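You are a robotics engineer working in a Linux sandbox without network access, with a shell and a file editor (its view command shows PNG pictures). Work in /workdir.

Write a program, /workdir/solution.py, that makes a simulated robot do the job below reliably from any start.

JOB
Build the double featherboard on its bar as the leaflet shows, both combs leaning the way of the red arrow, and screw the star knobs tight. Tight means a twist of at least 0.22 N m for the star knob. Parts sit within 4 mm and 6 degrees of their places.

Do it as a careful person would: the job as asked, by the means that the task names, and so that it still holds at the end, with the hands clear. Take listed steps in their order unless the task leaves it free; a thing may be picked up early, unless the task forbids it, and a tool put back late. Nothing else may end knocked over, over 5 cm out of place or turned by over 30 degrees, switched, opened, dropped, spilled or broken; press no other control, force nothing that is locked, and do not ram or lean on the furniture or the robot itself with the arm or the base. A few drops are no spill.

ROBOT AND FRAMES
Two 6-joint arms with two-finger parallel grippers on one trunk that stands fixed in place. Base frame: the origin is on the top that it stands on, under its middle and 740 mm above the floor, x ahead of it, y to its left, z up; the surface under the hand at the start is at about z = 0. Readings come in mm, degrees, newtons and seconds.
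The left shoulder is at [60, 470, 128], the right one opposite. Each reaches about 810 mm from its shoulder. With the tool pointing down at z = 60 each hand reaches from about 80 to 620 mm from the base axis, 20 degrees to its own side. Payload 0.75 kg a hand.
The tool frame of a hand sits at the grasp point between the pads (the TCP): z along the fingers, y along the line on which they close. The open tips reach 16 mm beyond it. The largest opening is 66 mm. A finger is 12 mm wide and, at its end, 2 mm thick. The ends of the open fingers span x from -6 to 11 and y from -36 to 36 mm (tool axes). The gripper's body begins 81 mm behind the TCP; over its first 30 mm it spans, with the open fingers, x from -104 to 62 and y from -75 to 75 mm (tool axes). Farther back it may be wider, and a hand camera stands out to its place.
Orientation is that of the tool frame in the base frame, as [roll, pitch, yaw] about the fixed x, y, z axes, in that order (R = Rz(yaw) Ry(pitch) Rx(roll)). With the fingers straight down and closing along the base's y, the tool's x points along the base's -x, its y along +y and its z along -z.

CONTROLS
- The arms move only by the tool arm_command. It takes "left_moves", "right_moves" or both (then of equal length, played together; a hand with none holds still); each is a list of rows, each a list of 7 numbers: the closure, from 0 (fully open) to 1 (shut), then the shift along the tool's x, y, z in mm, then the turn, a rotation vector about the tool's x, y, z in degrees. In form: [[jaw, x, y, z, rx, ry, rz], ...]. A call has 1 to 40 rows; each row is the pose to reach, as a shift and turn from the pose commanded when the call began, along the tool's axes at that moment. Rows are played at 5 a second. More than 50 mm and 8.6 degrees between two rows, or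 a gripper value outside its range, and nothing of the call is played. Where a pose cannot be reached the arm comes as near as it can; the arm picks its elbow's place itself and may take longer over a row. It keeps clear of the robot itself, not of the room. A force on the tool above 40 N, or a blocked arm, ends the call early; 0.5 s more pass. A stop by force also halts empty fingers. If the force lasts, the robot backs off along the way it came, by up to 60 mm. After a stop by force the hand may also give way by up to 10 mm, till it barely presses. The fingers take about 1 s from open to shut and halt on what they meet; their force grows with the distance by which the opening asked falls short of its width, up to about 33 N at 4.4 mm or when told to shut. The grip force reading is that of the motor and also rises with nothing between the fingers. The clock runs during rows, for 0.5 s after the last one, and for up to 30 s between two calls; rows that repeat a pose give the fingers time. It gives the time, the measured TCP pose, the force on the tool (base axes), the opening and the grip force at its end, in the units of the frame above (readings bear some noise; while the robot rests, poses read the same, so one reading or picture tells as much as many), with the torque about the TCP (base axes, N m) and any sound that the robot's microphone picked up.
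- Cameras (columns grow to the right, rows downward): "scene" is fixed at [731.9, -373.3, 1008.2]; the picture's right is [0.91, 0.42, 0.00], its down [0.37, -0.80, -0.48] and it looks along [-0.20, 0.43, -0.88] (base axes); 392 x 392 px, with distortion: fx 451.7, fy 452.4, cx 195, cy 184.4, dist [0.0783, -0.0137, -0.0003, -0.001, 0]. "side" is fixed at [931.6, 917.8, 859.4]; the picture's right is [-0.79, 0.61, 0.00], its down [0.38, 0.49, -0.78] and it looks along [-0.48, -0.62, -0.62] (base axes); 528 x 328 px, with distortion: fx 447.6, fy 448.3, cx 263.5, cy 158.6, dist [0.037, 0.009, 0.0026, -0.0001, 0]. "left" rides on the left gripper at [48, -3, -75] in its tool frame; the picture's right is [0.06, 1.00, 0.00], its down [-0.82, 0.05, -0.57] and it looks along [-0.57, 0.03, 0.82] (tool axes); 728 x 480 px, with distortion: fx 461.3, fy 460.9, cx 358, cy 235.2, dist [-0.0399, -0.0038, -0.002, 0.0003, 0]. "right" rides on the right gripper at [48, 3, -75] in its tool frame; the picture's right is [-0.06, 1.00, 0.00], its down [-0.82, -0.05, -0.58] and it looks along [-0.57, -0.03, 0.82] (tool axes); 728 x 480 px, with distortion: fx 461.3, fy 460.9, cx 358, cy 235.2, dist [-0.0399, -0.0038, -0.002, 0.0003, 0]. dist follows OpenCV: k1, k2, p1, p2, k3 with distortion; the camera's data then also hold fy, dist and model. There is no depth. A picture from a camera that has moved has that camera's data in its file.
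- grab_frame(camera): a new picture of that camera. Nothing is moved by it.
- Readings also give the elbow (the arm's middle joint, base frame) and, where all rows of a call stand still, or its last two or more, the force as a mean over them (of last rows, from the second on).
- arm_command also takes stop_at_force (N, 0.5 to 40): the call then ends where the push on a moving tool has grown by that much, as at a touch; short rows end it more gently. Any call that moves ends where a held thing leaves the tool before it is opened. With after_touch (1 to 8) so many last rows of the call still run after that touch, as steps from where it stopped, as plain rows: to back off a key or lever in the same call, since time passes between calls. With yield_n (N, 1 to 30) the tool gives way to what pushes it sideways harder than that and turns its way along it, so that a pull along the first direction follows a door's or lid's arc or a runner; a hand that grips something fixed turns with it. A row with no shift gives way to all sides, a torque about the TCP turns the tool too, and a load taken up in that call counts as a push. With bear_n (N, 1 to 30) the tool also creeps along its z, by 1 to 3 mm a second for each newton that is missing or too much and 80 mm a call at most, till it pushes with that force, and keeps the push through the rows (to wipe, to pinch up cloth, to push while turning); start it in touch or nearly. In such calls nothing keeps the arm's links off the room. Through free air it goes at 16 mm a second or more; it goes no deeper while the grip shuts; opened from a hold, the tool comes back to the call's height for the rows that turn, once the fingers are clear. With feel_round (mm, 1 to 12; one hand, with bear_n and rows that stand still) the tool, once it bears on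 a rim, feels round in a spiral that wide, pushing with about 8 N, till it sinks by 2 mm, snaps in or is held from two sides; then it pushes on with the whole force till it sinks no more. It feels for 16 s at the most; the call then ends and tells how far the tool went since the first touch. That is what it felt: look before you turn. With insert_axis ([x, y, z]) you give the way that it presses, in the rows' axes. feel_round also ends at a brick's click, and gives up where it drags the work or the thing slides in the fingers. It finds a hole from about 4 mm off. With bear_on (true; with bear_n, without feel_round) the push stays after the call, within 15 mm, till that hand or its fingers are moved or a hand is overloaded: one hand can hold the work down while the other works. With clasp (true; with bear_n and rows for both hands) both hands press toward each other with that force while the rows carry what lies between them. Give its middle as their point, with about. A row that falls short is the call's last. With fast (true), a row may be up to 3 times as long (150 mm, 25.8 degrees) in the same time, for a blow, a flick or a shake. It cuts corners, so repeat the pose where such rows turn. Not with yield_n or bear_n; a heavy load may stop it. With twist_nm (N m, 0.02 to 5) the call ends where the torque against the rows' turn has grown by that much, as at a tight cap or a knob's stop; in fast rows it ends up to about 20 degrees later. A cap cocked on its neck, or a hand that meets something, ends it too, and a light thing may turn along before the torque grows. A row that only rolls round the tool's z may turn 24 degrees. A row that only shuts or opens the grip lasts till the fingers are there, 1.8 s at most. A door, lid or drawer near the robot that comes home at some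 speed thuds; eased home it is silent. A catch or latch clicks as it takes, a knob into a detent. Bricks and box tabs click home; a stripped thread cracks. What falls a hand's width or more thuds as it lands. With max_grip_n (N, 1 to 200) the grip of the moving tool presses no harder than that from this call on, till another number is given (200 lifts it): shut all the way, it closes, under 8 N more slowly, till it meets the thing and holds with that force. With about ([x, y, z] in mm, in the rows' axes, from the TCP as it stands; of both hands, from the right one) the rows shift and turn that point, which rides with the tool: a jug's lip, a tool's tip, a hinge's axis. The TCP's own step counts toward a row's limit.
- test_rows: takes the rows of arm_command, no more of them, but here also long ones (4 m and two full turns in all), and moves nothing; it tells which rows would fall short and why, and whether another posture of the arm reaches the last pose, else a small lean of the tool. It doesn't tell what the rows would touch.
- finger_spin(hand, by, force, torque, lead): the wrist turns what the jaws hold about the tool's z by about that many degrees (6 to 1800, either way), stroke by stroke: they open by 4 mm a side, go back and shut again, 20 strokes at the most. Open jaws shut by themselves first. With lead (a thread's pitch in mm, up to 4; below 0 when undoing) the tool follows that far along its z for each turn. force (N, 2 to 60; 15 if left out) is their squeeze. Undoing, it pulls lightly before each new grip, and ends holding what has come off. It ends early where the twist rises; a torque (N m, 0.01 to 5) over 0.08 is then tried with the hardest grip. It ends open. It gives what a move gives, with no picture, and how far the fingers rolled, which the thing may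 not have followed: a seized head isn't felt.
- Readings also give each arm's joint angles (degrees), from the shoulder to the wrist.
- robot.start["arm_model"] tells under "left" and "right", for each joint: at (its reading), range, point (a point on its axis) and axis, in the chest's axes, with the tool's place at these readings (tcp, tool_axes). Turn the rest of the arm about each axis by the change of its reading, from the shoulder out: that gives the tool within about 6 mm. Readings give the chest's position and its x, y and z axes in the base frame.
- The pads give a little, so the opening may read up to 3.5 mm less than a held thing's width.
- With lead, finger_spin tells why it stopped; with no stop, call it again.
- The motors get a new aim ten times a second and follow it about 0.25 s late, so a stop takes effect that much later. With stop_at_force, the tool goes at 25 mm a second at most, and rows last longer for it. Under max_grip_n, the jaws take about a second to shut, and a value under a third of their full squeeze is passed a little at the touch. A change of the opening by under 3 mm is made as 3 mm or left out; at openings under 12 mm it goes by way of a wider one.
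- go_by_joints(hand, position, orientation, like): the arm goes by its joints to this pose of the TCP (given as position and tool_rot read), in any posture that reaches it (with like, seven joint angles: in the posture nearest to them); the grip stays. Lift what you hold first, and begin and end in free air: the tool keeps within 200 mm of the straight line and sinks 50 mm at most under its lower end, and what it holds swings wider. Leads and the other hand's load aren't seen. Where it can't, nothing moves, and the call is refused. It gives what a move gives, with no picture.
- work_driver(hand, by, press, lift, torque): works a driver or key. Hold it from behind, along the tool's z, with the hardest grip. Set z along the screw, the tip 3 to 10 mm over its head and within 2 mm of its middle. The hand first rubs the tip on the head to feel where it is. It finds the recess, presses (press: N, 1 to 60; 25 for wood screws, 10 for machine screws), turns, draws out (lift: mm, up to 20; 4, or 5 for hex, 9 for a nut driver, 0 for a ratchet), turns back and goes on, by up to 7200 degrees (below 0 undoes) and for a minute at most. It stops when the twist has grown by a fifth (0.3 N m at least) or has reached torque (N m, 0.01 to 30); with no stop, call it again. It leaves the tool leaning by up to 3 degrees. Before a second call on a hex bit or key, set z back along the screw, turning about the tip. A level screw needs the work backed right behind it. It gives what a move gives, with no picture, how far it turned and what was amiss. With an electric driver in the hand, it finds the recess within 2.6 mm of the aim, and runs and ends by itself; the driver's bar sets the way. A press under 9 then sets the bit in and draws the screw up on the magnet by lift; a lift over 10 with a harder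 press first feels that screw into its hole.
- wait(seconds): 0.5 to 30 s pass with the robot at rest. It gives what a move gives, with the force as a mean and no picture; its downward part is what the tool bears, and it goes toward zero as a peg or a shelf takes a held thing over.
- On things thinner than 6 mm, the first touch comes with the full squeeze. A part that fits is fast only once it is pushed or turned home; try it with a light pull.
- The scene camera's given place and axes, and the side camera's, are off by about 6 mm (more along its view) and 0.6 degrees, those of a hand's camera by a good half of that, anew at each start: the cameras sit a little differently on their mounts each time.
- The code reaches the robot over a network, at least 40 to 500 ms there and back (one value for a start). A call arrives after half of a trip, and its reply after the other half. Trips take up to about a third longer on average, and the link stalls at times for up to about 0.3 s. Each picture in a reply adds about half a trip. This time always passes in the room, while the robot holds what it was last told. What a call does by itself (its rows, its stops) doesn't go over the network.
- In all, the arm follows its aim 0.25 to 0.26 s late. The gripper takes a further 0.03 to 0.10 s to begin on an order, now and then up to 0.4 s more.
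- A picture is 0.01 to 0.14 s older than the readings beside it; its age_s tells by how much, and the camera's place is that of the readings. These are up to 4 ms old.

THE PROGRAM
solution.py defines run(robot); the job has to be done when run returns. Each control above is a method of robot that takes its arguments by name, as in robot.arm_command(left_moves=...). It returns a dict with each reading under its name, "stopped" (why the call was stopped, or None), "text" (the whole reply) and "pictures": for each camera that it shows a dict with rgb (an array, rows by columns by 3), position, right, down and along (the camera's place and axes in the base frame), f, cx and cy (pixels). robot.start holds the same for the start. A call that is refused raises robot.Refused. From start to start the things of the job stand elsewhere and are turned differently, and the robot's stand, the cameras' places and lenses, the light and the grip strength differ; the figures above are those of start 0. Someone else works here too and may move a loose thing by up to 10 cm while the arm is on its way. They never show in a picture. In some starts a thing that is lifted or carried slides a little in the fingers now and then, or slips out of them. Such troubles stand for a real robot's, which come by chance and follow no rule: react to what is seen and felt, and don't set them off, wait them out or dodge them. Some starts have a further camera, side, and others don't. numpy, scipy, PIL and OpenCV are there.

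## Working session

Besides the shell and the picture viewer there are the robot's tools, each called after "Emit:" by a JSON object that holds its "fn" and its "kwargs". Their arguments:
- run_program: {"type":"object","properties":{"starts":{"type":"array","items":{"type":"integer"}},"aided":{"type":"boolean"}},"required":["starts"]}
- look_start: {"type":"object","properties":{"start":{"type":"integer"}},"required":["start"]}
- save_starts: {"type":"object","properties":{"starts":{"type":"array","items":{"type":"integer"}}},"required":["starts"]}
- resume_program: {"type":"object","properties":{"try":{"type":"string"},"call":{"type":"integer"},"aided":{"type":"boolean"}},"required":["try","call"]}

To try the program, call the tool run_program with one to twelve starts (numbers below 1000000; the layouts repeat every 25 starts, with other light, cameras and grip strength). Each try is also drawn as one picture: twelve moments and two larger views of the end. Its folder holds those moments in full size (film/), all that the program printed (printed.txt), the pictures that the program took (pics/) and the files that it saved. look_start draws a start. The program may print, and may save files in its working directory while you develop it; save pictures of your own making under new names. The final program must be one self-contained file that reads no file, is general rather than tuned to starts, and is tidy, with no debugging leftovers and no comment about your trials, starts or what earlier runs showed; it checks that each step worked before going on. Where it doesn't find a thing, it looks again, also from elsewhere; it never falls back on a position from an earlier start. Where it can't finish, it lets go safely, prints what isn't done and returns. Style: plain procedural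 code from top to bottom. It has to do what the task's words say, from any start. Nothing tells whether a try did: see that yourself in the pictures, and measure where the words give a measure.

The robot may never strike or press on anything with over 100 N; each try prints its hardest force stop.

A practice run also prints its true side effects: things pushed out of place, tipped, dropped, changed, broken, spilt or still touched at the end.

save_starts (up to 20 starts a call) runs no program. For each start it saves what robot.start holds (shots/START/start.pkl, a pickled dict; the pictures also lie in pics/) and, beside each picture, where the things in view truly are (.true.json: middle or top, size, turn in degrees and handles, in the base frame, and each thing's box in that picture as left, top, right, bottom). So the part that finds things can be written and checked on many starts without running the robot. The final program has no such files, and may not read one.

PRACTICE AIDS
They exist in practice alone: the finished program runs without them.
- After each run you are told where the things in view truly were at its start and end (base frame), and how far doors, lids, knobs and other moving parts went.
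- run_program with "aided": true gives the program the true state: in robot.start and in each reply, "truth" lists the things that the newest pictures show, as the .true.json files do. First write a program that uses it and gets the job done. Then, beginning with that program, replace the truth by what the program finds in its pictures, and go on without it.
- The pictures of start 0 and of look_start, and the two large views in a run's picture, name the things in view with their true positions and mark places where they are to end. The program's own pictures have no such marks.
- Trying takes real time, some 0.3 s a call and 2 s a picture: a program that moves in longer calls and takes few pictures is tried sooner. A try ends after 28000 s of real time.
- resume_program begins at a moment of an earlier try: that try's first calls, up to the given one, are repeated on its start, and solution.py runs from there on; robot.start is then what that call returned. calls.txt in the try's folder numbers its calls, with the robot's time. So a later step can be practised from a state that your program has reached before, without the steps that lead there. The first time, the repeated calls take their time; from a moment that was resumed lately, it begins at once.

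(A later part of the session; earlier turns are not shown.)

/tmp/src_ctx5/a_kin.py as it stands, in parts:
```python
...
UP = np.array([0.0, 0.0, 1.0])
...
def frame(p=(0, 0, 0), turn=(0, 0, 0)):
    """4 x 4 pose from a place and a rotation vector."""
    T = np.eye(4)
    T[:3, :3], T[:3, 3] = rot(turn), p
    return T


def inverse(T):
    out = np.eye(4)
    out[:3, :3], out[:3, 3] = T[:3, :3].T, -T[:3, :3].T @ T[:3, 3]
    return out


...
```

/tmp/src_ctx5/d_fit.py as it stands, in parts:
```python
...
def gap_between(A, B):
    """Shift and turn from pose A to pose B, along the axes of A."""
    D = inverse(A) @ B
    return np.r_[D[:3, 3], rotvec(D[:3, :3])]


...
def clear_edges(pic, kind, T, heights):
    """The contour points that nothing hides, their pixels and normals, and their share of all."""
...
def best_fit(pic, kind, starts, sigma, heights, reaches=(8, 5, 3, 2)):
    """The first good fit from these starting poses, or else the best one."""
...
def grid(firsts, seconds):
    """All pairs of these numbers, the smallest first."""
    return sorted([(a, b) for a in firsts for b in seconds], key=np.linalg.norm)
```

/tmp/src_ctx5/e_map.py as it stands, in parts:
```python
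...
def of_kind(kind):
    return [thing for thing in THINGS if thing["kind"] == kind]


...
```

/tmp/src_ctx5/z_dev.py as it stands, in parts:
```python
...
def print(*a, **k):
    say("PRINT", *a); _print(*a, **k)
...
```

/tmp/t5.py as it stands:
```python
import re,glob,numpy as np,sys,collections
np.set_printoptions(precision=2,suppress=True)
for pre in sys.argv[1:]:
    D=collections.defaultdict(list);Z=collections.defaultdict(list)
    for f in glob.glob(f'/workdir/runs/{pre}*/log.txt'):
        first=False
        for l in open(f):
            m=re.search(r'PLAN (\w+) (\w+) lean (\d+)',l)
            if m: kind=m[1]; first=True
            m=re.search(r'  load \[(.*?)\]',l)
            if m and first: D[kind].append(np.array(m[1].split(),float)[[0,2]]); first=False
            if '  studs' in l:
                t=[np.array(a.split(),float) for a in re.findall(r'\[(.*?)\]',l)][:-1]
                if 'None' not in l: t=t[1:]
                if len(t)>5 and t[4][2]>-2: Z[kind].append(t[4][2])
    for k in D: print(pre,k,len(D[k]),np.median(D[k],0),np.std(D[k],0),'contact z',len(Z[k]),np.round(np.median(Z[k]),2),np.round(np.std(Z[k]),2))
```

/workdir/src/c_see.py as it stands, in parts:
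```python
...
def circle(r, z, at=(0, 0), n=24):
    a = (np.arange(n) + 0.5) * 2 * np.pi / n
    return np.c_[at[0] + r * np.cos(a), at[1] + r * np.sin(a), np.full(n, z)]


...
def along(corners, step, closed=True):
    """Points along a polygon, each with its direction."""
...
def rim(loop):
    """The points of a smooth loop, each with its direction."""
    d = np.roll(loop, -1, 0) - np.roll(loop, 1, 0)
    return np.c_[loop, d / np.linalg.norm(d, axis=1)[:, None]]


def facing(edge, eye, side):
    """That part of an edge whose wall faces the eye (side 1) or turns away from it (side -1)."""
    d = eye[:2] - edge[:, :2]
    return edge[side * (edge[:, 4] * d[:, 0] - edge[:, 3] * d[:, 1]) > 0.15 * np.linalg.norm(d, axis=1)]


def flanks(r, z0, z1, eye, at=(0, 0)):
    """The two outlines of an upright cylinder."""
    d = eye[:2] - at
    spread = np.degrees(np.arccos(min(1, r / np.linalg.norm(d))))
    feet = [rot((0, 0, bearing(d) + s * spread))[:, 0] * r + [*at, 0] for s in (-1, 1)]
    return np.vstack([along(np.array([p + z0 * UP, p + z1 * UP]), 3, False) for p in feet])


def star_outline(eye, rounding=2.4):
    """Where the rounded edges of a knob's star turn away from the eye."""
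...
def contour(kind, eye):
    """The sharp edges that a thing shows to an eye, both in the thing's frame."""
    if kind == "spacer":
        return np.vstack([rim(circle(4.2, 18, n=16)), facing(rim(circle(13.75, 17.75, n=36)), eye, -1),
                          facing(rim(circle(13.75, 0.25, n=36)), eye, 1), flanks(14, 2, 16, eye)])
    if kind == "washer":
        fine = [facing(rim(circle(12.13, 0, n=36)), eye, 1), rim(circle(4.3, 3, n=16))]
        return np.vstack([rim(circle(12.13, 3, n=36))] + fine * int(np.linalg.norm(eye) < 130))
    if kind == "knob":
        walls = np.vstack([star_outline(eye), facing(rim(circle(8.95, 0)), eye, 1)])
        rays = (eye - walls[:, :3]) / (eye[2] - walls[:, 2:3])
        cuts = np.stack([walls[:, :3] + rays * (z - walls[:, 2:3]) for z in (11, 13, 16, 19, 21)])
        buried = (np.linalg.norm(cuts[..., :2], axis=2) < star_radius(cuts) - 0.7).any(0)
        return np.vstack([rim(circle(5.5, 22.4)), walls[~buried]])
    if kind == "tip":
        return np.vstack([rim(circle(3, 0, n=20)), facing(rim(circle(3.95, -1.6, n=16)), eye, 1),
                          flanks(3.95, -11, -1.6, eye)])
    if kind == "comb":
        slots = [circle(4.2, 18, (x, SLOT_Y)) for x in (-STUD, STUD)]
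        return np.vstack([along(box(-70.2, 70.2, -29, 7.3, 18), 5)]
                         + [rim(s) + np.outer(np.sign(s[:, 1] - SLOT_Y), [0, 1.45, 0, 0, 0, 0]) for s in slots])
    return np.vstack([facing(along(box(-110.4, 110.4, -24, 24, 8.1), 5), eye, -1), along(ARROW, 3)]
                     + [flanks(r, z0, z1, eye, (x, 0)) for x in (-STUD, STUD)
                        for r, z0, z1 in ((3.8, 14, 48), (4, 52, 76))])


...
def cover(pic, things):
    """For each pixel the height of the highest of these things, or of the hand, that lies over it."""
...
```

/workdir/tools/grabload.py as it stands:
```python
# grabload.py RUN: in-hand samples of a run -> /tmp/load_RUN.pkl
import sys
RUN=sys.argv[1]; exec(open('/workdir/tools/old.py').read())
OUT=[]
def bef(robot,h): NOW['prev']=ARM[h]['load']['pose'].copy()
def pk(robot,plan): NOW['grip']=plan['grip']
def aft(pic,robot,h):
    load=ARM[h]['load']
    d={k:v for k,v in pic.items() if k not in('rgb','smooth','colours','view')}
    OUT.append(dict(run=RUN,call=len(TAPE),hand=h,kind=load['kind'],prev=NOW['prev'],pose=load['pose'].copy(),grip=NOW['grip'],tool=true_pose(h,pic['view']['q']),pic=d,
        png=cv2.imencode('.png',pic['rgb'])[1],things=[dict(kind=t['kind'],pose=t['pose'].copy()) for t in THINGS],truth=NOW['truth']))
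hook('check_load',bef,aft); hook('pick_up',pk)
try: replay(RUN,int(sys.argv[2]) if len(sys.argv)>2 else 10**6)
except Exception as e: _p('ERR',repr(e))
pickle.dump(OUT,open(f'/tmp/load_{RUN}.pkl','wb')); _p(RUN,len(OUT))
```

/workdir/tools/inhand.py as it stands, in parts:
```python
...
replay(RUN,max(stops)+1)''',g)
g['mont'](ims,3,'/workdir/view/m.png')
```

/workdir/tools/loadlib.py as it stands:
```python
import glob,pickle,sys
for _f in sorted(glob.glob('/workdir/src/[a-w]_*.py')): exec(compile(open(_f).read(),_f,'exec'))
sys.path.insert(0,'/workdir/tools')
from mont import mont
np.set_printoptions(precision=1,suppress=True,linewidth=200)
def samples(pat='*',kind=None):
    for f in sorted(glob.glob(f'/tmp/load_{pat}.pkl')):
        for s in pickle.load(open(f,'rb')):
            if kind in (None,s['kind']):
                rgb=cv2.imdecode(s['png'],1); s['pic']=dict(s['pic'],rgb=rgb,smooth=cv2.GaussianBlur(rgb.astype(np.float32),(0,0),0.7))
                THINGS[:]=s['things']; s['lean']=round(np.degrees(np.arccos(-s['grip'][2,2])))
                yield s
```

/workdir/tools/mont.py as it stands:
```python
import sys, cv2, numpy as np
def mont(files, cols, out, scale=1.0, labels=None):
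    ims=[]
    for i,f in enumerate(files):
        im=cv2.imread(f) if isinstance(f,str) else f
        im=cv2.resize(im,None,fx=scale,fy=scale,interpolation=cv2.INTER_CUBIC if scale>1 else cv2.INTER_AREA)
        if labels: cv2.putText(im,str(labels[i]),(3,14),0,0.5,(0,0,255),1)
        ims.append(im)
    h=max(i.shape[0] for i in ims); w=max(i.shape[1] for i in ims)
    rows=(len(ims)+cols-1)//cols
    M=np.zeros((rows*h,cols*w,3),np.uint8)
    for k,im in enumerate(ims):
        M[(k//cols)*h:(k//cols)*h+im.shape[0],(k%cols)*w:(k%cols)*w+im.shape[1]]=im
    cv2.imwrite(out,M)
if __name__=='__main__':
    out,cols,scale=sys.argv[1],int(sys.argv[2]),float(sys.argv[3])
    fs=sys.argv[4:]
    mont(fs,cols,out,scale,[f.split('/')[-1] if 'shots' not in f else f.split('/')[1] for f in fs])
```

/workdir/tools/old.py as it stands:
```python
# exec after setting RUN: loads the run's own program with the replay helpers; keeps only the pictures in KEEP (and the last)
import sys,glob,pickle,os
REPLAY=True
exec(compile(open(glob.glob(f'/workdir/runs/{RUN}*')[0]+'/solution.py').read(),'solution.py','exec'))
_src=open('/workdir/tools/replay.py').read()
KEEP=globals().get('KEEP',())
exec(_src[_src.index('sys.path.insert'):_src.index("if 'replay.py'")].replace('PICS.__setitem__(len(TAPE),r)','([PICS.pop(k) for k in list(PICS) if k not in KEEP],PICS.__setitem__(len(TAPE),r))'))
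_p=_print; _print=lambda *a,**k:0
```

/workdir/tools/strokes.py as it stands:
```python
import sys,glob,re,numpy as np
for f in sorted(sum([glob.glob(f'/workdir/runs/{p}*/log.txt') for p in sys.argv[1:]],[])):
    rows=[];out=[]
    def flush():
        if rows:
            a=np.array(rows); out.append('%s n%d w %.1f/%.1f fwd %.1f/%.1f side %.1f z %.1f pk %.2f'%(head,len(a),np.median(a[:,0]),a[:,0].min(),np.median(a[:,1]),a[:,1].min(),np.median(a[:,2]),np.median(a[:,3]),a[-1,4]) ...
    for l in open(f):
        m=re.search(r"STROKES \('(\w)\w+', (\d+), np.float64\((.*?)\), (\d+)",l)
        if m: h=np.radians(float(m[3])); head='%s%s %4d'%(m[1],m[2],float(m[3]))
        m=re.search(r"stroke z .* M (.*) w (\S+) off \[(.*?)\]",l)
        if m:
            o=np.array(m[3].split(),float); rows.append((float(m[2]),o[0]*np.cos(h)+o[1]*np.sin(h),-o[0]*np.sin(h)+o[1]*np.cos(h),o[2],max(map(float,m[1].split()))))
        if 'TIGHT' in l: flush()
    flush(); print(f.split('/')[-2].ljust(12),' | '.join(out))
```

```bash
cd /workdir; cat > tools/tries.sh <<'EOF'
for f in /workdir/runs/$1*; do echo $(basename $f) $(awk '/PLAN/{k=$4} / studs /{printf "%s%s ", substr(k,1,1), ($4=="None")?"-":"+"} /STOPPED/{printf "[slip %s] ",k} /missed/{printf "[miss] "} /  visit /{printf "(v%s) ",substr($4,1,2)} /  sweep /{printf "[sweep] "} /TEXT/{printf "[TEXT] "}' $f/log.txt); done
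EOF
bash tools/tries.sh 033; python3 tools/strokes.py 033; python3 /tmp/t5.py 033
```

```text
033_start100 c- c- c+ s+ s+ c+ w+ w+ k+ k+
033_start101 c- c+ s+ s+ c+ w+ (vwa) w+ [slip knob] (vkn) (vkn) (vkn) k+ k+
033_start102 (vkn) (vkn) (vkn) c+ s+ s+ c+ w+ (vwa) w+ k+ k+
033_start103 c- c- c+ s+ s+ [slip comb] (vco) (vco) c+ w+ (vwa) w+ k+ k- k+
033_start104 c- c+ s+ s+ (vco) c+ w+ (vwa) w+ k+ k+
033_start105 c+ s+ s+ c+ w+ (vwa) w+ k+ k+
033_start106 c+ s+ s+ c+ w+ w+ (vwa) k+ k+
033_start107 c+ s+ s+ c+ w+ (vwa) w+ k- k- k- k+ k+
033_start108 c- c+ s+ s- s+ c+ w+ (vwa) w+ k- k- k- k- k+ k+
033_start109 c+ s+ s+ c+ w+ (vwa) w+ (vkn) k+ k+
033_start110 c+ s+ s+ c+ w+ (vwa) w+ k+ k- k- k- k- k+
033_start111 c- c- c+ s+ s+ c+ w+ (vwa) w+ k+ k+
033_start100 r25   13 n31 w 35.5/35.5 fwd 1.0/-0.4 side 0.3 z 3.0 pk 0.49 | l20  -79 n31 w 35.5/35.5 fwd -1.0/-2.0 side 0.5 z 2.3 pk 0.50
033_start101 l40  -82 n31 w 35.4/35.0 fwd 0.2/-1.0 side 0.5 z 4.6 pk 0.51 | l20  -76 n31 w 35.6/35.4 fwd 0.3/-1.2 side 0.2 z 3.5 pk 0.50
033_start102 l20  -83 n31 w 35.6/35.3 fwd -0.5/-1.3 side 0.5 z 2.5 pk 0.51 | l20  -76 n31 w 35.6/35.5 fwd 1.2/0.5 side -0.2 z 2.1 pk 0.51
033_start103 l25  -76 n31 w 35.6/35.2 fwd -1.6/-2.7 side 1.5 z 2.2 pk 0.54 | r40   10 n31 w 35.6/35.4 fwd 1.9/0.8 side 0.1 z 3.5 pk 0.52
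033_start104 l20  -82 n31 w 35.7/35.4 fwd -1.5/-2.3 side 1.7 z 2.8 pk 0.51 | l20  -75 n31 w 35.7/35.4 fwd 0.9/-0.7 side 1.3 z 2.0 pk 0.53
033_start105 l25  -88 n31 w 35.3/34.1 fwd 2.0/0.6 side -0.4 z 3.8 pk 0.39 | r40   10 n31 w 35.8/35.0 fwd 1.0/-0.6 side -0.3 z 4.6 pk 0.40
033_start106 l20  -83 n31 w 35.8/35.5 fwd 0.3/-1.1 side 0.2 z 3.3 pk 0.48 | r20   11 n31 w 35.8/35.3 fwd 0.5/-1.8 side 0.3 z 3.5 pk 0.49
033_start107 l35  -82 n31 w 35.9/35.6 fwd 0.9/-0.1 side -0.1 z 2.5 pk 0.51 | l20  -76 n31 w 35.9/35.6 fwd 0.6/-0.8 side 0.3 z 1.5 pk 0.38
033_start108 l20  -76 n31 w 35.8/35.6 fwd 0.8/-0.1 side -0.5 z 3.5 pk 0.43 | r50   22 n31 w 35.8/35.8 fwd 0.6/-0.0 side 0.0 z 4.1 pk 0.52
033_start109 r40   10 n31 w 35.7/35.4 fwd 1.8/0.1 side -0.0 z 4.5 pk 0.50 | l20  -76 n31 w 35.7/35.4 fwd 1.3/0.2 side -1.0 z 2.0 pk 0.49
033_start110 r40   10 n31 w 35.2/35.2 fwd 1.5/0.7 side -0.8 z 3.6 pk 0.57 | l25  -76 n31 w 35.6/35.2 fwd 0.0/-0.9 side 0.7 z 3.3 pk 0.49
033_start111 r40   10 n31 w 35.3/34.6 fwd 2.4/0.9 side -2.9 z 3.9 pk 0.52 | l20  -76 n31 w 35.6/34.6 fwd -0.9/-2.3 side 0.2 z 3.6 pk 0.56
033 comb 30 [-0.29  0.33] [0.98 0.61] contact z 18 0.25 0.82
033 spacer 24 [0.18 0.31] [0.75 0.52] contact z 5 -0.5 0.51
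033 washer 24 [0.03 0.2 ] [0.64 0.53] contact z 5 -1.1 0.64
033 knob 25 [-0.25  0.44] [1.18 0.72] contact z 18 -0.5 0.73
```

View /workdir/runs/033_start103/film.png

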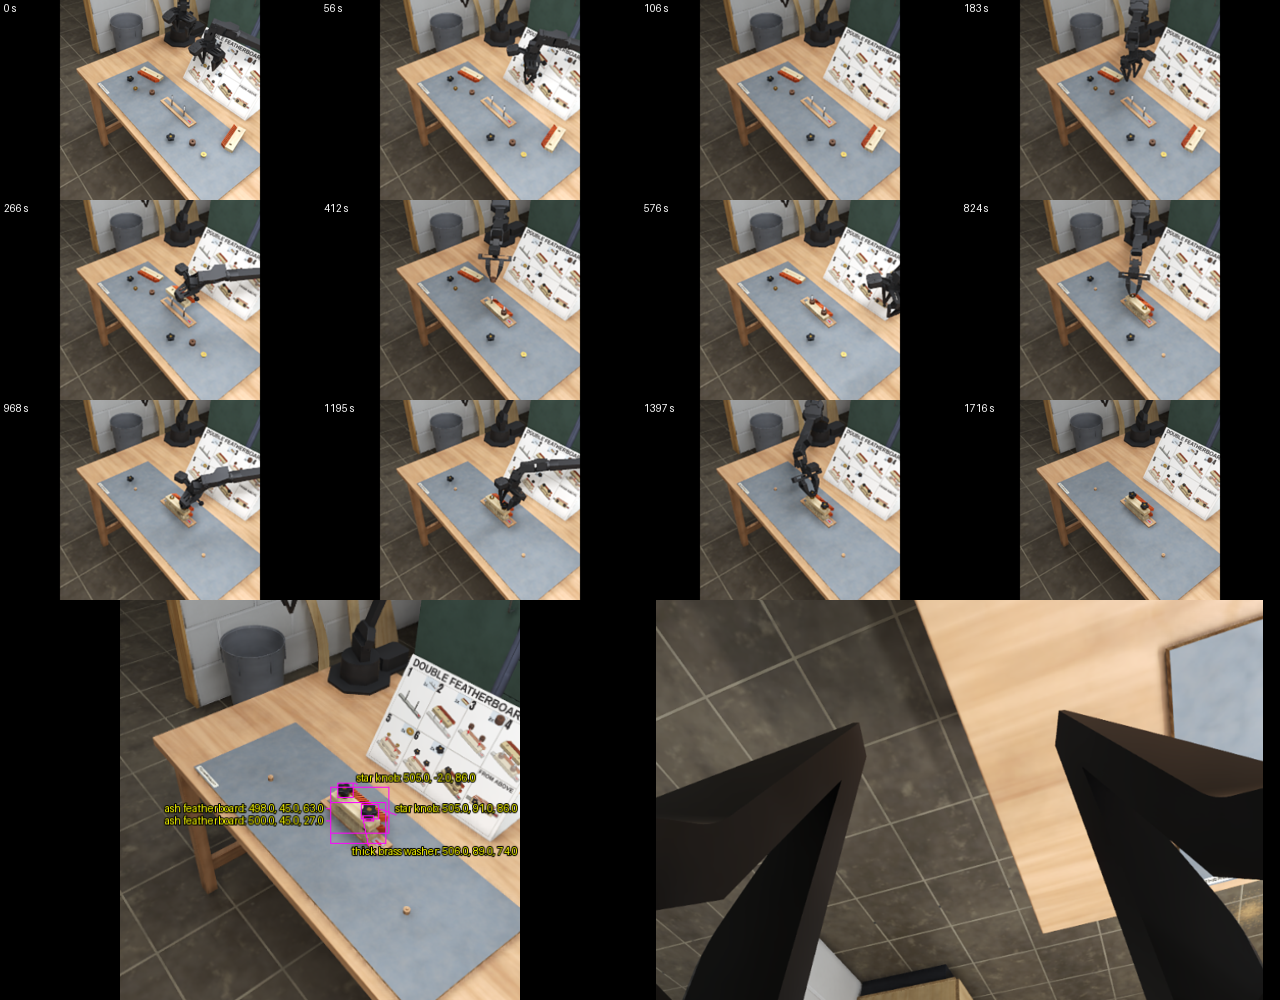

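```bash
cd /workdir; for r in 100 101 103 104 108 111; do echo == $r; awk '/PLAN spacer/{exit} {print}' runs/033_start$r/log.txt | grep -E "PLAN|studs|down|FITTED|  load" | awk '/  load/{l=$0; next} /studs/{if($4!="None")print l} {print}' | cut -c8-215 | sed 's/truth.*//'; done
```

```text
== 100
#69 PLAN comb left lean 15 cost 5.39 at [450.92 320.65   9.26] to [0.  6.8 9.6] 
#109   studs None [-0.3 -0.   6.6] [-0.7  0.5  4.4] [-0.4  0.4  0.1] [-0.5 -2.2  0.4] [-0.7 -1.1  0.5] [-0.7 -0.3  0.3] [-1.  -0.5  0.3] [ 3.1 -2.7  5.9]
#124   studs None [-0.4  0.7  4.2] [-0.2  0.7  1.1] [ 0.  -0.5  1.5] [ 0.1 -1.1  0.1] [-0.1 -1.2  0.2] [-1.1 -0.5  0.2] [-1.5 -0.7  0.1] [ 3.2 -2.8  3.7]
#138   load [-0.03 -0.03  0.01 -0.06 -0.02 -0.  ] ['f0.84'] 1 f0.84 w 57.4 in bar [ 2.7   7.52 72.52] tilt [ 0.05 -0.39] 
#138   studs [-1.63 -0.33 -2.5 ] [-0.6 -0.9  8.7] [-0.4 -0.6  5.4] [-0.4  0.1 -2.6] [ 0.8  0.6 -7.1] [ 0.  -0.3  0. ]
#139   down [ 1.27 -0.46  0.59] [-1.6  4.1  4.7]
#144 FITTED comb [-0.26  5.7   9.68] -0.06 
== 101
#71 PLAN comb left lean 30 cost 5.06 at [416.56 341.02   9.2 ] to [0.  6.8 9.6] 
#112   studs None [-0.7  0.4  6. ] [-0.7  0.7  2.6] [-1.6  0.8  1.1] [-1.9 -0.3  1.2] [-2.1 -0.8  1.2] [-1.3  0.1  1. ] [-1.6  0.1  1. ] [ 3.  -2.9  4.7]
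#129   load [ 0.04  0.03 -0.02  0.16 -0.47 -0.02] ['f0.87'] 1 f0.87 w 57.3 in bar [ 1.28  9.05 68.86] tilt [0.64 0.03] 
#129   studs [-2.33  1.49  1.68] [0.5 0.1 4.9] [ 0.1 -1.1  4.9] [ 0.3 -0.9  2.1] [-1.1 -2.   0.9] [-1.1 -1.1  1. ] [-0.8 -0.7  1. ] [  1.3   2.1 -11.2] [ 2.  -3.3 -1.3]
#131   down [ 1.09 -0.36  1.59] [ 3.2 -2.8  1.6]
#136 FITTED comb [-1.08  5.84  9.9 ] -0.32 
== 103
#74 PLAN comb left lean 30 cost 5.33 at [416.22 317.94   9.14] to [0.  6.8 9.6] 
#114   studs None [-0.2  0.3  6.8] [-0.5  0.3  5.2] [-0.8  0.3  0.4] [-1.7 -0.8  0.3] [-1.7 -0.3  0.3] [-1.1 -0.2  0.3] [-1.2 -0.2  0.3] [ 3.8 -3.3  5.3]
#129   studs None [-0.2  0.1  6.9] [0.2 0.2 3.9] [-0.4 -0.8  0.8] [-0.7 -2.6  0.5] [-0.7 -1.6  0.4] [-0.5 -1.1  0.4] [-1.7 -0.2  0.4] [ 4.5 -2.1  4.8]
#144   load [-0.    0.   -0.    0.03 -0.02 -0.  ] ['f0.90'] 1 f0.90 w 57.2 in bar [ 2.74  5.79 75.38] tilt [ 0.08 -0.3 ] 
#144   studs [-0.52 -1.05  0.99] [ 0.6 -0.4  5.8] [-0.  -0.3  4.4] [-0.3 -0.2  1.2] [ 1.  -0.5 -3. ] [ 0.7 -1.  -4.1] [ 1.  -0.2 -0.3]
#146   down [ 1.62 -1.62  0.32] [1.3 0.2 3.8]
#151 FITTED comb [-0.75  4.81  9.83] 0.04 
== 104
#73 PLAN comb left lean 5 cost 4.56 at [359.83 391.69   9.12] to [0.  6.8 9.6] 
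#113   studs None [0.5 0.9 4.5] [0.7 1.3 1.9] [-0.5  0.4  0.9] [-0.6 -0.9  0.7] [-0.9 -1.4  0.8] [-2.3 -1.   0.7] [-1.1 -0.8  0.8] [ 2.2 -2.   5.6]
#128   load [-0.02  0.01  0.04  0.11 -0.04 -0.01] ['f0.78', 'f0.62'] 39 f0.78 w 57.1 in bar [ 0.74  5.54 73.71] tilt [-0.04 -0.02] 
#128   studs [-0.54  0.38  0.49] [-0.3  0.2  6.3] [ 0.2 -0.4  4. ] [ 1.3 -0.4 -2.4] [ 1.  -1.1 -3.5] [ 0.8 -1.3 -6.1] [-1.1  1.1  0.9]
#129   down [ 0.65 -0.16  1.77] [0.7 0.4 2.8]
#134 FITTED comb [-1.17  6.44  9.62] -0.18 
== 108
#71 PLAN comb left lean 25 cost 4.95 at [435.93 336.95   9.15] to [0.  6.8 9.6] 
#112   studs None [0.6 0.1 3.9] [ 0.5 -0.   3.4] [-0.5  0.6  0.7] [-1.4 -0.2  0.5] [-1.7 -0.4  0.5] [-2.5 -0.3  0.4] [-2.5 -0.1  0.4] [ 2.8 -3.3  4.4]
#127   load [-0.03 -0.01  0.   -0.03  0.08 -0.  ] ['f0.87'] 1 f0.87 w 57.3 in bar [ 1.25  6.76 72.34] tilt [ 0.37 -0.09] 
#127   studs [-0.97 -1.13  4.09] [-0.1 -0.2  6.1] [ 1.1 -0.   0.5] [ 1.1 -1.6 -0. ] [ 1.9 -0.9 -2.7] [ 1.3 -0.  -7.5] [ 0.3  0.7 -1. ]
#129   down [ 1.02 -1.2   0.69] [ 1.9 -1.5  2.1]
#134 FITTED comb [-0.85  4.65  9.81] -0.06 
== 111
#71 PLAN comb left lean 30 cost 5.01 at [435.35 329.97   9.22] to [-0.   6.8  9.6] 
#111   studs None [-0.2  0.8  4.6] [0.  0.7 2.5] [-0.5  0.9  0.3] [-1.3  0.6  0. ] [-1.3 -0.5  0.2] [-1.5 -0.   0.3] [-1.3 -0.6  0.4] [ 3.9 -2.6  4.6]
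#126   studs None [0.1 0.8 3.5] [0.4 1.8 2.6] [-0.5  0.8 -0. ] [-0.5 -0.9  0.4] [-0.8 -1.5  0.4] [-2.  -1.2  0.1] [-1.7 -0.9  0.4] [ 3.2 -3.1  5.2]
#142   load [0.04 0.01 0.01 0.04 0.01 0.02] ['f0.87'] 1 f0.87 w 57.1 in bar [ 1.06  6.97 72.13] tilt [ 0.39 -0.44] 
#142   studs [-0.61 -0.72  1.72] [ 0.4 -0.5  5.5] [ 0.5 -0.5  3.2] [ 0.9 -0.2 -0.1] [ 0.6 -0.7 -0.5] [ 0.5 -1.6 -2.6] [-1.   0.1 -7.9] [ 2.  -1.7 -1.6]
#144   down [ 0.9  -2.26  0.39] [ 1.8 -0.3  3.3]
#149 FITTED comb [-0.39  5.34  9.82] 0.47 
```

```bash
cd /workdir; for r in 107 108 110; do echo == $r; awk '/PLAN knob/{f=1} f' runs/033_start$r/log.txt | grep -E "PLAN|studs|down|  load|  tip" | awk '/  load/{l=$0; if(n++==0)print; next} /PLAN/{n=0} /studs/{if($4!="None")print l} {print}' | cut -c8-215 | sed 's/truth.*//'; done
```

```text
== 107
#380 PLAN knob left lean 53 cost 7.4 at [650.5   48.25   8.99] to [-45.  -0.  74.] 
#401   load [ 0.63  0.81 -0.54 -0.22 -0.23 -1.51] ['f0.81'] 1 f0.81 w 35.9 in bar [   5.35 -145.51   14.51] tilt [0.85 0.42] 
#411   tip [ 0.7  -0.23 -0.  ] 2 f0.88
#420   studs None [ 0.9 -0.6  5.5] [ 1.3 -2.   2.2] [-1.2  0.1  1.1] [-2.5  0.6 -2.1] [-3.1  0.2 -2.1] [-0.5 -0.3 -1.9] [-1.1 -0.4 -1.9] [ 1.6 -2.9  1.8]
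#426   tip [ 0.63 -0.29  0.  ] 2 f0.85
#435   studs None [-1.3  0.5  5.2] [-2.1  1.6  3.2] [ 0.4 -1.1 -0.9] [ 0.9 -1.9 -2.1] [ 0.  -1.7 -2.3] [-1.8 -0.8 -2.2] [-2.4  0.6 -2.2] [ 0.7 -1.7  1.9]
#441   tip [ 0.35 -0.25 -0.  ] 2 f0.82
#450   studs None [-0.7  1.3  6.5] [-0.1  0.   3. ] [ 0.1 -0.6 -1.4] [-0.6 -0.8 -2.1] [-0.7 -1.  -2.1] [ 0.  -0.2 -1.8] [-1.8 -0.4 -2. ] [ 1.1 -3.   3.1]
#456   tip [ 0.76 -0.38  0.  ] 2 f0.85
#467   load [  2.61  -0.1  -12.79   0.3    3.92  -2.63] ['f0.72', 'f0.60'] 39 f0.76 w 35.4 in bar [-48.72  -2.39  59.75] tilt [2.44 2.68] 
#467   studs [ 2.08  4.96 -4.44] [ 0.8 -1.   6.9] [-1.3  1.8  3.4] [-2.3  2.8 -0.8] [-2.1  2.3 -1. ] [-2.   1.6 -0.6] [-1.3 -2.7 -0.8] [ 0.3 -0.2 -7.3] [ 1.1 -1.4  1. ]
#468   down [ -0.69   3.66 -10.43] [ 3.8 -4.1 -2.6]
#695 PLAN knob left lean 25 cost 1.17 at [622.38 350.77   9.11] to [45. -0. 74.] 
#717   load [ 0.39 -0.65 -0.6   0.25  0.23 -0.01] ['f0.93'] 1 f0.93 w 36.2 in bar [ 306.86 -115.45   19.23] tilt [-0.26  0.39] 
#726   tip [ 0.76 -0.38  0.  ] 2 f0.90
#734   load [-0.14 -0.   -0.07  0.01  0.13  0.  ] ['f0.91'] 1 f0.91 w 35.6 in bar [45.01  0.14 76.12] tilt [-0.01 -0.42] 
#734   studs [-0.47 -0.56 -0.19] [-1.3 -0.7  7.9] [-1.  -0.2  2.8] [-0.4  0.5 -0.5] [-0.1  0.1 -3.5] [0.  0.8 1.1]
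#735   down [-0.54 -0.42  1.71] [ 0.4 -0.5  0.2]
== 108
#413 PLAN knob left lean 53 cost 6.81 at [713.07  93.46   8.82] to [45.  0. 74.] 
#434   load [-2.75 -0.87  0.49  0.62  0.61 -0.15] ['f0.77', 'f0.42'] 39 f0.79 w 36.0 in bar [  51.53 -204.19   13.84] tilt [1.33 1.02] 
#444   tip [ 0.55 -0.12  0.  ] 50 f0.80
#453   studs None [-0.5 -0.1  5.6] [0.5 0.3 2.5] [ 0.2 -0.2 -0.5] [-0.4 -0.7 -0.7] [-0.7 -0.9 -0.5] [-0.8 -0.6 -0.5] [-1.9 -0.8 -0.4] [ 4.  -1.7  4.5]
#459   tip [ 0.61 -0.28 -0.  ] 2 f0.83
#468   studs None [ 0.4 -1.4  6.7] [ 0.8 -0.3  1. ] [ 0.3 -0.6 -0.5] [ 0.4 -0.3 -0.6] [-0.2 -0.7 -0.5] [-1.1 -1.2 -0.6] [-1.9 -0.8 -0.6] [ 3.7 -2.7  3.3]
#474   tip [ 0.61 -0.28 -0.  ] 50 f0.78
#483   studs None [-0.   0.5  8.2] [-0.8 -0.5  5.5] [-0.7 -0.9  1.3] [-0.3 -0.2 -0.8] [-0.3 -0.3 -0.7] [-1.  -1.2 -0.7] [-1.1 -0.8 -0.8] [ 4.  -2.7  4.8]
#489   tip [ 0.61 -0.28 -0.  ] 2 f0.90
#498   studs None [-0.2 -0.2  7.3] [-0.1 -0.1  3.7] [ 0.2 -0.5 -1.1] [-0.4 -1.1 -1.8] [-0.5 -1.2 -1.8] [-0.3 -0.9 -1.9] [-0.6 -1.1 -1.8] [ 3.7 -2.3  3.9]
#504   tip [ 0.81 -0.13  0.  ] 2 f0.85
#514   load [-3.81 -0.63  1.5  -1.17 -0.34  0.43] ['f0.66', 'f0.75'] 39 f0.79 w 35.7 in bar [46.02  1.99 73.71] tilt [0.08 0.67] 
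#514   studs [-1.96 -1.86  1.13] [ 0.5 -0.3  6.7] [0.6 0.8 4. ] [0.2 0.2 0.9] [-0.  -0.6 -2.4] [-0.5 -0.9 -2.7] [-2.5  0.4 -7.6] [ 3.3 -4.  -2.7]
#515   down [ 0.5   1.8  -0.43] [-5.3  3.6  1.6]
#744 PLAN knob right lean 40 cost 2.87 at [ 706.4  -229.83    9.06] to [-45.   0.  74.] 
#765   load [ 1.07 -0.78  0.15 -0.28 -0.69  0.19] ['f0.87'] 1 f0.87 w 36.3 in bar [-277.85 -198.12   18.49] tilt [-0.34 -0.13] 
#774   tip [-0.44  0.36  0.  ] 2 f0.96
#785   load [ 0.06 -0.16  0.09 -0.14 -0.52  0.64] ['f0.94'] 1 f0.94 w 36.1 in bar [-46.24  -0.29  73.65] tilt [ 0.62 -1.14] 
#785   studs [-1.46 -2.5  -4.55] [-0.3 -0.9  6. ] [-1.  -0.5  3.7] [ 0.7  0.4 -0.8] [ 1.4 -0.2 -0.7] [ 2.  -0.5 -1.3] [ 0.4  0.3 -1.4] [-1.2 -0.2 -6.4] [ 1.8  1.3 -0.9]
#786   down [-1.37  1.02  0.69] [-1.5 -2.7  0.4]
== 110
#350 PLAN knob right lean 50 cost 5.13 at [678.77 -61.28   8.71] to [-45.   0.  74.] 
#369   load [-0.61  1.36  0.08 -0.21  2.01  0.27] ['f0.72', 'f0.59'] 39 f0.80 w 36.0 in bar [-104.87 -169.05   15.81] tilt [-1.95  1.81] 
#378   tip [-1.43  0.65  0.  ] 2 f0.97
#386   load [-0.29 -0.07  0.11  0.51  0.73  0.83] ['f0.83'] 1 f0.83 w 35.6 in bar [-44.88   0.41  74.78] tilt [0.25 0.43] 
#386   studs [-0.59 -1.55 -4.03] [0.9 0.1 6.2] [-0.1  0.1  3.2] [-0.1  0.3 -0.2] [ 0.2  0.3 -5.2] [-2.2 -1.5  3.8]
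#387   down [0.38 0.09 0.73] [-2.8 -2.6  3.7]
#610 PLAN knob right lean 60 cost 11.14 at [674.03   6.4    8.82] to [45.  0. 74.] 
#630   load [-1.57  1.38  0.72 -0.79 -0.34  1.5 ] ['f0.74', 'f0.46'] 39 f0.78 w 35.6 in bar [ -36.19 -163.75   15.6 ] tilt [-0.68 -0.49] 
#639   tip [-0.18  0.43 -0.  ] 2 f0.92
#648   studs None [ 0.1 -1.3  6.9] [ 0.1 -1.2  5.1] [ 0.  -1.4  0.4] [ 0.3 -1.9  0.4] [ 0.5 -1.6  0.4] [ 0.3 -0.6  0.8] [-0.2  2.3 -1.3] [ 1.3  2.3 -0.4]
#654   tip [-0.18  0.43 -0.  ] 2 f0.84
#663   studs None [0.1 0.2 5.8] [ 1.4 -0.1  2.4] [ 0.5 -1.2  0.6] [ 0.6 -2.1  0.7] [ 0.5 -1.4  0.6] [-1.5  0.3  0.6] [ 0.  -1.   0.7] [2.3 3.5 4.7]
#669   tip [-0.18  0.43 -0.  ] 2 f0.84
#678   studs None [-0.2  0.2  4.3] [ 0.1 -0.2  4.6] [-0.  -0.7  1.3] [ 0.3 -1.3  0.9] [ 0.3 -1.8  0.7] [-0.  -1.3  0.6] [ 0.4 -1.9  0.6] [3.  4.1 3.7]
#684   tip [-0.18  0.43 -0.  ] 2 f0.86
#693   studs None [-0.1  0.3  8.5] [-0.6  0.1  3.1] [ 0.1 -0.3  0.6] [ 0.6 -0.6  0.7] [ 0.8 -1.3  0.8] [ 1.  -1.7  0.8] [-0.5  0.7  0.8] [2.  2.  0.6]
#699   tip [-0.43  0.64 -0.  ] 2 f0.90
#709   load [ 0.94 -0.12 -0.4  -0.42 -0.17  1.42] ['f0.59', 'f0.20'] 39 f0.76 w 35.6 in bar [44.18  0.32 75.05] tilt [ 0.48 -1.02] 
#709   studs [-3.36 -0.62 -3.51] [ 0.2 -1.3  5.8] [-0.8 -0.4  1.1] [-0.3  0.   0.6] [-0.1 -0.6  0.5] [-0.  -1.   0.2] [-1.2 -0.8 -4.6] [1.4 2.6 1.3]
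#710   down [-1.43  0.33  1.15] [-1.6 -3.5  1.9]
```

```bash
cd /workdir; export OMP_NUM_THREADS=1; (for r in "033_start107 470" "033_start110 712" "032_start20 480" "032_start24 480" "032_start22 520" ; do timeout 280 python3 tools/grabload.py $r; done > /tmp/g1.txt 2>&1 &) ; for r in "033_start108 520" "033_start102 480" "033_start105 480" "033_start109 440" "033_start111 460"; do timeout 280 python3 tools/grabload.py $r; done; sleep 20; cat /tmp/g1.txt; cat > /tmp/t6.py <<'EOF'
exec(open('/workdir/tools/loadlib.py').read())
ims=[]
want={'107':(401,411,456,467),'108':(434,444,504,514),'110':(630,639,699,709)}
for s in samples('033*',kind='knob'):
    if s['call'] not in want.get(s['run'][9:],()): continue
    pic=s['pic']; hts=cover(dict(pic,fingers=pic['fingers'][:2]),of_kind('bar'))
    k=1.25; im=cv2.resize((255*(pic['rgb'][:,:,::-1]/255)**.6).astype(np.uint8),None,fx=k,fy=k,interpolation=cv2.INTER_CUBIC)
    m=cv2.resize(np.uint8(hts>900),None,fx=k,fy=k); cv2.drawContours(im,cv2.findContours(m,cv2.RETR_LIST,cv2.CHAIN_APPROX_NONE)[0],-1,(255,0,0),1)
    for P,col in ((s['prev'],(0,0,255)),(s['pose'],(0,255,0))):
        for x,y in clear_edges(pic,'knob',s['tool']@P,hts)[1]: cv2.circle(im,(int((x+.5)*k),int((y+.5)*k)),1,col,-1)
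    im=np.ascontiguousarray(im[60:340,270:640]); cv2.putText(im,'%s %d L%d'%(s['run'][9:],s['call'],s['lean']),(3,20),0,.6,(255,0,255),2); ims.append(im)
mont(ims,4,'/workdir/view/m.png')
EOF
python3 /tmp/t6.py
```

```text
033_start108 36
033_start102 30
033_start105 32
033_start109 28
033_start111 30
033_start107 33
033_start110 36
032_start20 30
032_start24 30
032_start22 31
```

View /workdir/view/m.png

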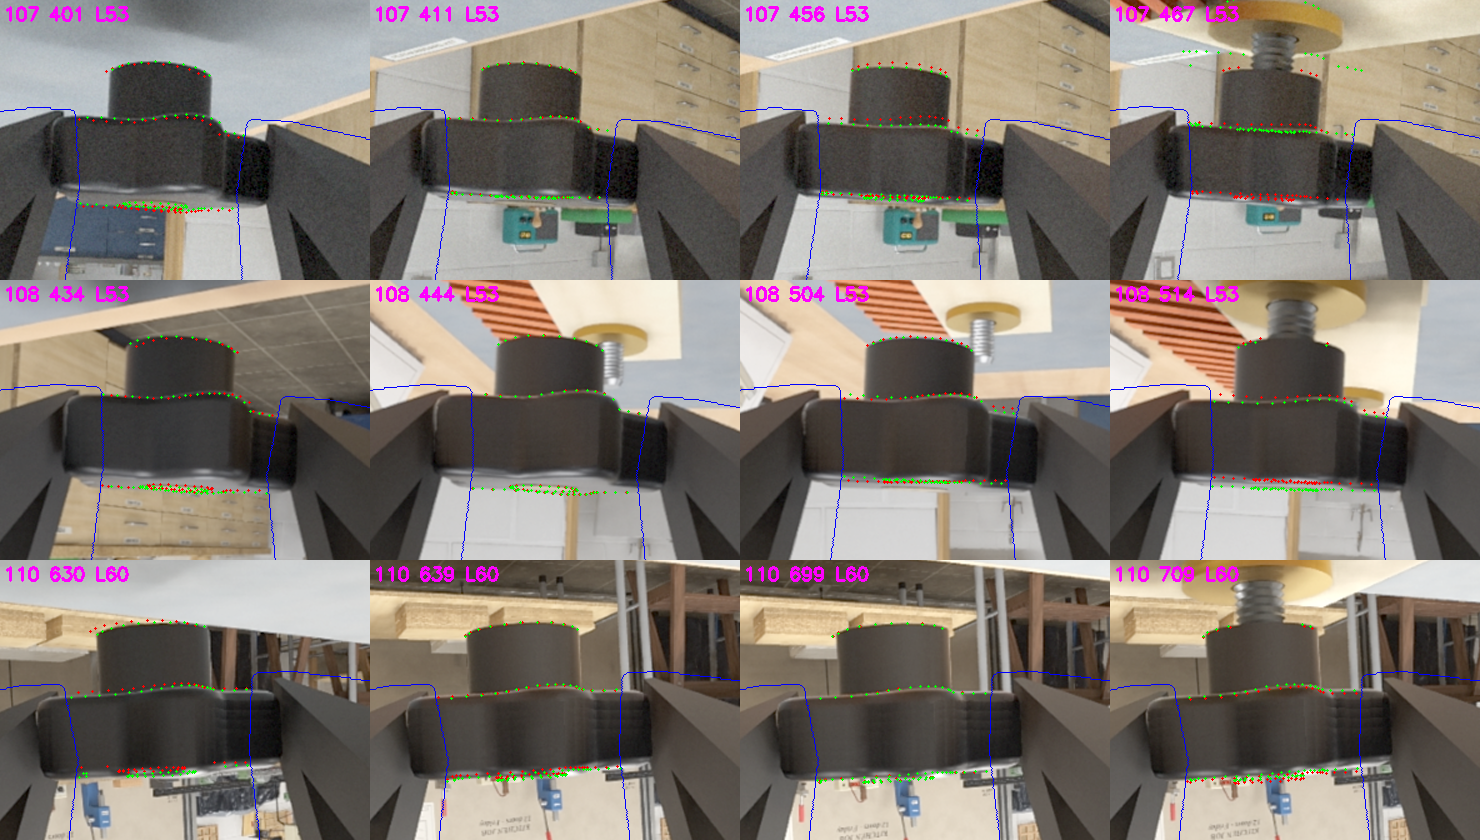

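```bash
cd /workdir; python3 - <<'EOF'
def sub(f,a,b):
    s=open('src/'+f).read(); assert s.count(a)==1,(f,a,s.count(a)); open('src/'+f,'w').write(s.replace(a,b))
sub('c_see.py','def flanks(r, z0, z1, eye, at=(0, 0)):','def flanks(r, z0, z1, eye, at=(0, 0), step=3):')
sub('c_see.py','along(np.array([p + z0 * UP, p + z1 * UP]), 3, False)','along(np.array([p + z0 * UP, p + z1 * UP]), step, False)')
sub('c_see.py','''        fine = [facing(rim(circle(12.13, 0, n=36)), eye, 1), rim(circle(4.3, 3, n=16))]
        return np.vstack([rim(circle(12.13, 3, n=36))] + fine * int(np.linalg.norm(eye) < 130))''','''        close = [rim(circle(12.1, 3, n=36)), facing(rim(circle(12.1, 0, n=36)), eye, 1), rim(circle(4.3, 3, n=16))]
        return np.vstack(close) if np.linalg.norm(eye) < 130 else rim(circle(12, 3, n=36))''')
sub('c_see.py','''        walls = np.vstack([star_outline(eye), facing(rim(circle(8.95, 0)), eye, 1)])
''','''        walls = np.vstack([star_outline(eye), facing(rim(circle(8.95, 0)), eye, 1), flanks(9, 1, 9, eye, step=0.8)])
''')
sub('c_see.py','''        return np.vstack([rim(circle(5.5, 22.4)), walls[~buried]])''','''        return np.vstack([walls[~buried]] + [rim(circle(5.5, 22.4))] * int(eye[2] - 22 > 0.2 * np.linalg.norm(eye)))''')
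EOF
cat > /tmp/t7.py <<'EOF'
exec(open('/workdir/tools/loadlib.py').read())
last=None
for s in samples('03[23]*',kind='knob'):
    if s['lean']<int(sys.argv[1]): continue
    pic=s['pic']; hts=cover(dict(pic,fingers=pic['fingers'][:2]),of_kind('bar'))
    N=inverse(s['grip']); key=(s['run'],s['grip'].tobytes())
    prior=s['prev'] if key!=last else P
    if key!=last: print('prior',gap_between(N,prior))
    last=key
    starts = [s['tool'] @ frame((x, 0, z)) @ prior for x, z in grid(range(-9, 10, 3), range(-6, 7, 3))]
    f=best_fit(pic,s['kind'],starts,[3,1,3,1,5,1.5],hts)
    P=inverse(s['tool'])@f['pose'] if f['share']>.5 else prior
    print(s['run'][9:],s['call'],s['lean'],gap_between(N,s['pose']),gap_between(N,P),'share %.2f hits %d'%(f['share'],f['hits']))
EOF
OMP_NUM_THREADS=1 python3 /tmp/t7.py 45
```

```text
prior [ 0.5  0.  -1.1 -0.  -0.4 -0. ]
20 417 56 [ 2.1 -0.9  0.1  0.5  0.2 -0.1] [ 2.9 -0.9  0.4  0.2 -0.8 -0.6] share 0.85 hits 55
20 421 56 [ 2.3 -0.9 -0.   0.7 -3.8 -2.2] [ 2.5 -0.9  0.1  0.4 -3.7 -1.4] share 0.89 hits 59
20 426 56 [ 2.3 -0.7  0.   0.9 -3.5  0.3] [ 2.5 -1.   0.1  0.5 -3.7 -2.6] share 0.82 hits 54
20 441 56 [ 2.2 -0.7  0.   0.9 -3.8  0.3] [ 2.8 -0.7  0.2  0.7 -3.8 -0.3] share 0.87 hits 58
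20 452 56 [ 1.5 -1.  -0.1  0.2 -3.9 -0.3] [ 2.8 -0.7  0.2  0.6 -4.1 -1.3] share 0.83 hits 52
prior [ 0.9  0.  -0.5  0.  -0.4  0. ]
22 445 50 [ 2.2 -0.4  1.1 -0.1  0.1 -2.1] [ 2.  -0.4  1.   0.   0.2 -2.1] share 0.86 hits 53
22 450 50 [ 2.6 -0.4  1.5  0.2  0.1 -2.5] [ 2.4 -0.5  1.5  0.2  0.3 -2.3] share 0.91 hits 55
22 455 50 [ 2.6 -0.5  1.5 -0.1  0.1 -2.7] [ 3.  -0.5  1.7 -0.2 -0.6 -1.8] share 0.88 hits 53
22 463 50 [ 2.5 -0.5  1.5 -0.1  0.  -2.2] [ 2.9 -0.5  1.7 -0.4 -0.5 -1.3] share 0.91 hits 50
prior [-0.4  0.  -0.   0.   0.3  0. ]
24 476 45 [-0.3 -1.2 -0.2 -0.   0.   0.4] [-0.5 -1.1 -0.1  0.1  0.2  0.6] share 0.75 hits 46
24 480 45 [-0.4 -1.2 -0.2 -0.  -0.2  0.4] [-0.6 -1.2 -0.1  0.  -0.2  0.4] share 0.92 hits 55
prior [-0.1  0.   0.   0.   0.1  0. ]
102 448 45 [-1.3  1.1  1.2  0.  -0.2  0.5] [-2.1  1.1  1.6 -0.2  0.7 -0.9] share 0.88 hits 51
102 452 45 [-1.3  1.   1.3 -0.1 -0.3  0.4] [-1.4  1.   1.4  0.  -0.3 -0.3] share 0.87 hits 50
102 457 45 [-1.4  1.   1.4  0.  -0.2  0.7] [-1.6  1.   1.5  0.  -0.1  0.4] share 0.85 hits 49
102 468 45 [-1.7  0.8  1.9  0.1  0.2  3.3] [-1.8  0.8  2.   0.1  0.6  2.9] share 0.84 hits 47
prior [ 0.2  0.  -0.5  0.   0.2  0. ]
105 432 53 [-1.8 -0.1  1.2  0.1  1.   0.1] [-1.2 -0.2  1.1  0.2  0.7 -0.8] share 0.87 hits 57
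105 436 53 [-1.8 -0.3  1.2  0.1  0.9  0. ] [-1.8 -0.1  1.2  0.1  1.   0.4] share 0.91 hits 61
105 441 53 [-1.2 -0.4  1.   0.2  0.4  0.3] [-1.6 -0.1  1.1  0.2  0.8  0.5] share 0.89 hits 59
105 449 53 [-1.  -0.2  1.2  0.4  0.4  2. ] [-1.3 -0.1  1.3  0.3  1.   0.7] share 0.86 hits 55
prior [-2.3  0.   0.2  0.   0.7  0. ]
107 401 53 [-1.6  0.8 -0.3 -0.2  0.5 -1.5] [-1.5  0.9 -0.4 -0.2  0.4 -1.4] share 0.93 hits 60
107 406 53 [ 3.2  0.5 -2.3 -0.9  4.1 -0.7] [-0.5  1.  -0.7  0.5  1.8  0.1] share 0.80 hits 54
107 411 53 [ 3.1  0.5 -2.3 -1.   4.1  0.1] [-1.3  1.  -0.4  0.6  1.5  1.1] share 0.79 hits 52
107 426 53 [ 3.2  0.5 -2.3 -0.9  4.   0.4] [-2.5  0.7 -0.1  0.5  1.7  1.6] share 0.77 hits 50
107 441 53 [ 3.2  0.5 -2.3 -0.7  4.1  0.4] [ 0.4  1.  -1.6 -0.2  5.3 -0.1] share 0.75 hits 53
107 456 53 [ 2.6  0.6 -1.8 -0.   6.8 -0.1] [ 0.4  0.9 -0.8  0.7  4.8 -0.3] share 0.82 hits 55
107 467 53 [  3.7   0.5 -14.8   0.1  10.7  -2.8] [ 1.7  0.9 -1.   1.2  6.7  0.3] share 0.80 hits 53
prior [-0.6  0.  -0.2  0.   0.5  0. ]
108 434 53 [-3.3 -0.9  0.3  0.6  1.1 -0.2] [-3.3 -0.9  0.4  0.6  0.9 -0.1] share 0.78 hits 48
108 439 53 [-3.1 -1.1  0.4 -0.1 -0.2  0.5] [-2.6 -0.9  0.3  0.1 -0.4  0.4] share 0.90 hits 55
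108 444 53 [-3.2 -1.   0.5 -0.2 -0.2  0.9] [-2.7 -0.9  0.4  0.  -0.4  0.6] share 0.89 hits 54
108 459 53 [-3.4 -1.   0.6 -0.2  0.6  1.1] [-2.8 -0.9  0.4  0.   0.3  0.9] share 0.88 hits 54
108 474 53 [-3.5 -1.2  0.4 -1.4  2.9 -0.8] [-3.1 -0.9  0.5  0.   1.   1.6] share 0.78 hits 49
108 489 53 [-0.  -1.4 -0.8 -2.6  3.6  0.7] [-2.9 -1.   0.4 -1.4  1.9  2.8] share 0.76 hits 48
108 504 53 [ 1.2 -0.7 -1.1  0.1  3.4 -1.6] [-3.  -1.   0.6 -1.3  1.9  2. ] share 0.76 hits 47
108 514 53 [-2.5 -1.2  0.6 -1.   3.1 -1.1] [-2.2 -1.  -0.1 -1.6  4.1  2.9] share 0.80 hits 44
prior [ 1.   0.  -0.4  0.  -0.2  0. ]
109 372 45 [ 1.2  0.2  0.8 -0.3  0.2 -1.1] [ 1.   0.3  0.8 -0.3  0.3 -1.2] share 0.89 hits 51
109 376 45 [ 1.3  0.3  0.9 -0.2  0.6 -1.5] [ 1.3  0.3  0.9 -0.1  0.6 -1.7] share 0.90 hits 52
109 381 45 [ 1.3  0.3  0.9 -0.3  0.7 -1.4] [ 1.3  0.3  0.9 -0.3  0.7 -1.5] share 0.89 hits 51
109 389 45 [ 1.4  0.3  1.1 -0.2  0.7 -1.5] [ 1.3  0.3  1.1 -0.2  0.7 -1.6] share 0.89 hits 48
prior [-1.1  0.   0.9  0.   0.3  0. ]
110 369 50 [-1.7  1.4  1.  -0.2  2.4  0.3] [-3.9  1.6  2.   0.1  0.7  0.2] share 0.91 hits 57
110 373 50 [-3.2  1.6  1.9  0.3  0.   2.5] [-3.7  1.7  2.   0.5  0.5  2.2] share 0.85 hits 54
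110 378 50 [-3.1  1.6  2.   0.1 -0.2  2.1] [-3.4  1.7  2.   0.4  0.1  2.9] share 0.83 hits 54
110 386 50 [-3.4  1.5  2.1  0.6  0.5  3. ] [-3.7  1.5  2.2  0.6  0.8  2.6] share 0.88 hits 54
prior [-0.8  0.   0.1  0.   0.3  0. ]
110 630 60 [-2.4  1.4  0.9 -0.8 -0.1  1.5] [-2.3  1.5  0.9 -1.   0.1  0.3] share 0.82 hits 44
110 634 60 [-2.7  1.2  1.1 -1.1 -1.   2.2] [-3.3  1.   1.1 -1.3 -0.2 -1. ] share 0.88 hits 48
110 639 60 [-3.5  1.2  1.3 -1.6 -1.6  3.4] [-2.6  1.5  1.1 -0.9 -0.9  2. ] share 0.70 hits 52
110 654 60 [-4.4  1.5  1.6 -0.7 -1.6  1.8] [-2.8  1.5  1.4 -0.8 -2.   2.8] share 0.65 hits 48
110 669 60 [-4.3  1.3  1.6 -0.9 -1.6  1.5] [-2.6  1.1  1.5 -1.  -2.3  2.3] share 0.64 hits 45
110 684 60 [-4.5  1.   1.6 -0.7 -1.6  0.9] [-4.7  1.   1.7 -0.7 -1.7  1.3] share 0.76 hits 54
110 699 60 [-4.5  1.   1.7 -0.9 -1.7  0.8] [-2.9  1.5  1.6 -0.8 -2.2  2.6] share 0.68 hits 50
110 709 60 [-3.6  0.9  1.3 -1.3 -1.8  2.2] [-1.7  1.3  1.3 -1.2 -2.4  4.8] share 0.76 hits 52
prior [ 0.9 -0.  -0.8  0.  -0.5 -0. ]
111 396 45 [ 1.3  0.3 -0.9 -0.3  0.4 -0.5] [ 1.2  0.3 -0.9 -0.2  0.4 -0.6] share 0.81 hits 67
111 400 45 [ 1.4  0.3 -0.9 -0.3  0.4 -0.2] [ 2.   0.3 -0.7 -0.7 -0.5  1.1] share 0.88 hits 50
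111 405 45 [ 1.4  0.3 -0.9 -0.3  0.3 -0.3] [ 1.9  0.3 -0.7 -0.6 -0.5  1.2] share 0.90 hits 51
111 413 45 [ 1.4  0.3 -0.9 -0.3  0.2 -0.5] [ 1.7  0.4 -0.8 -0.4 -0.3  0.5] share 0.87 hits 47
```

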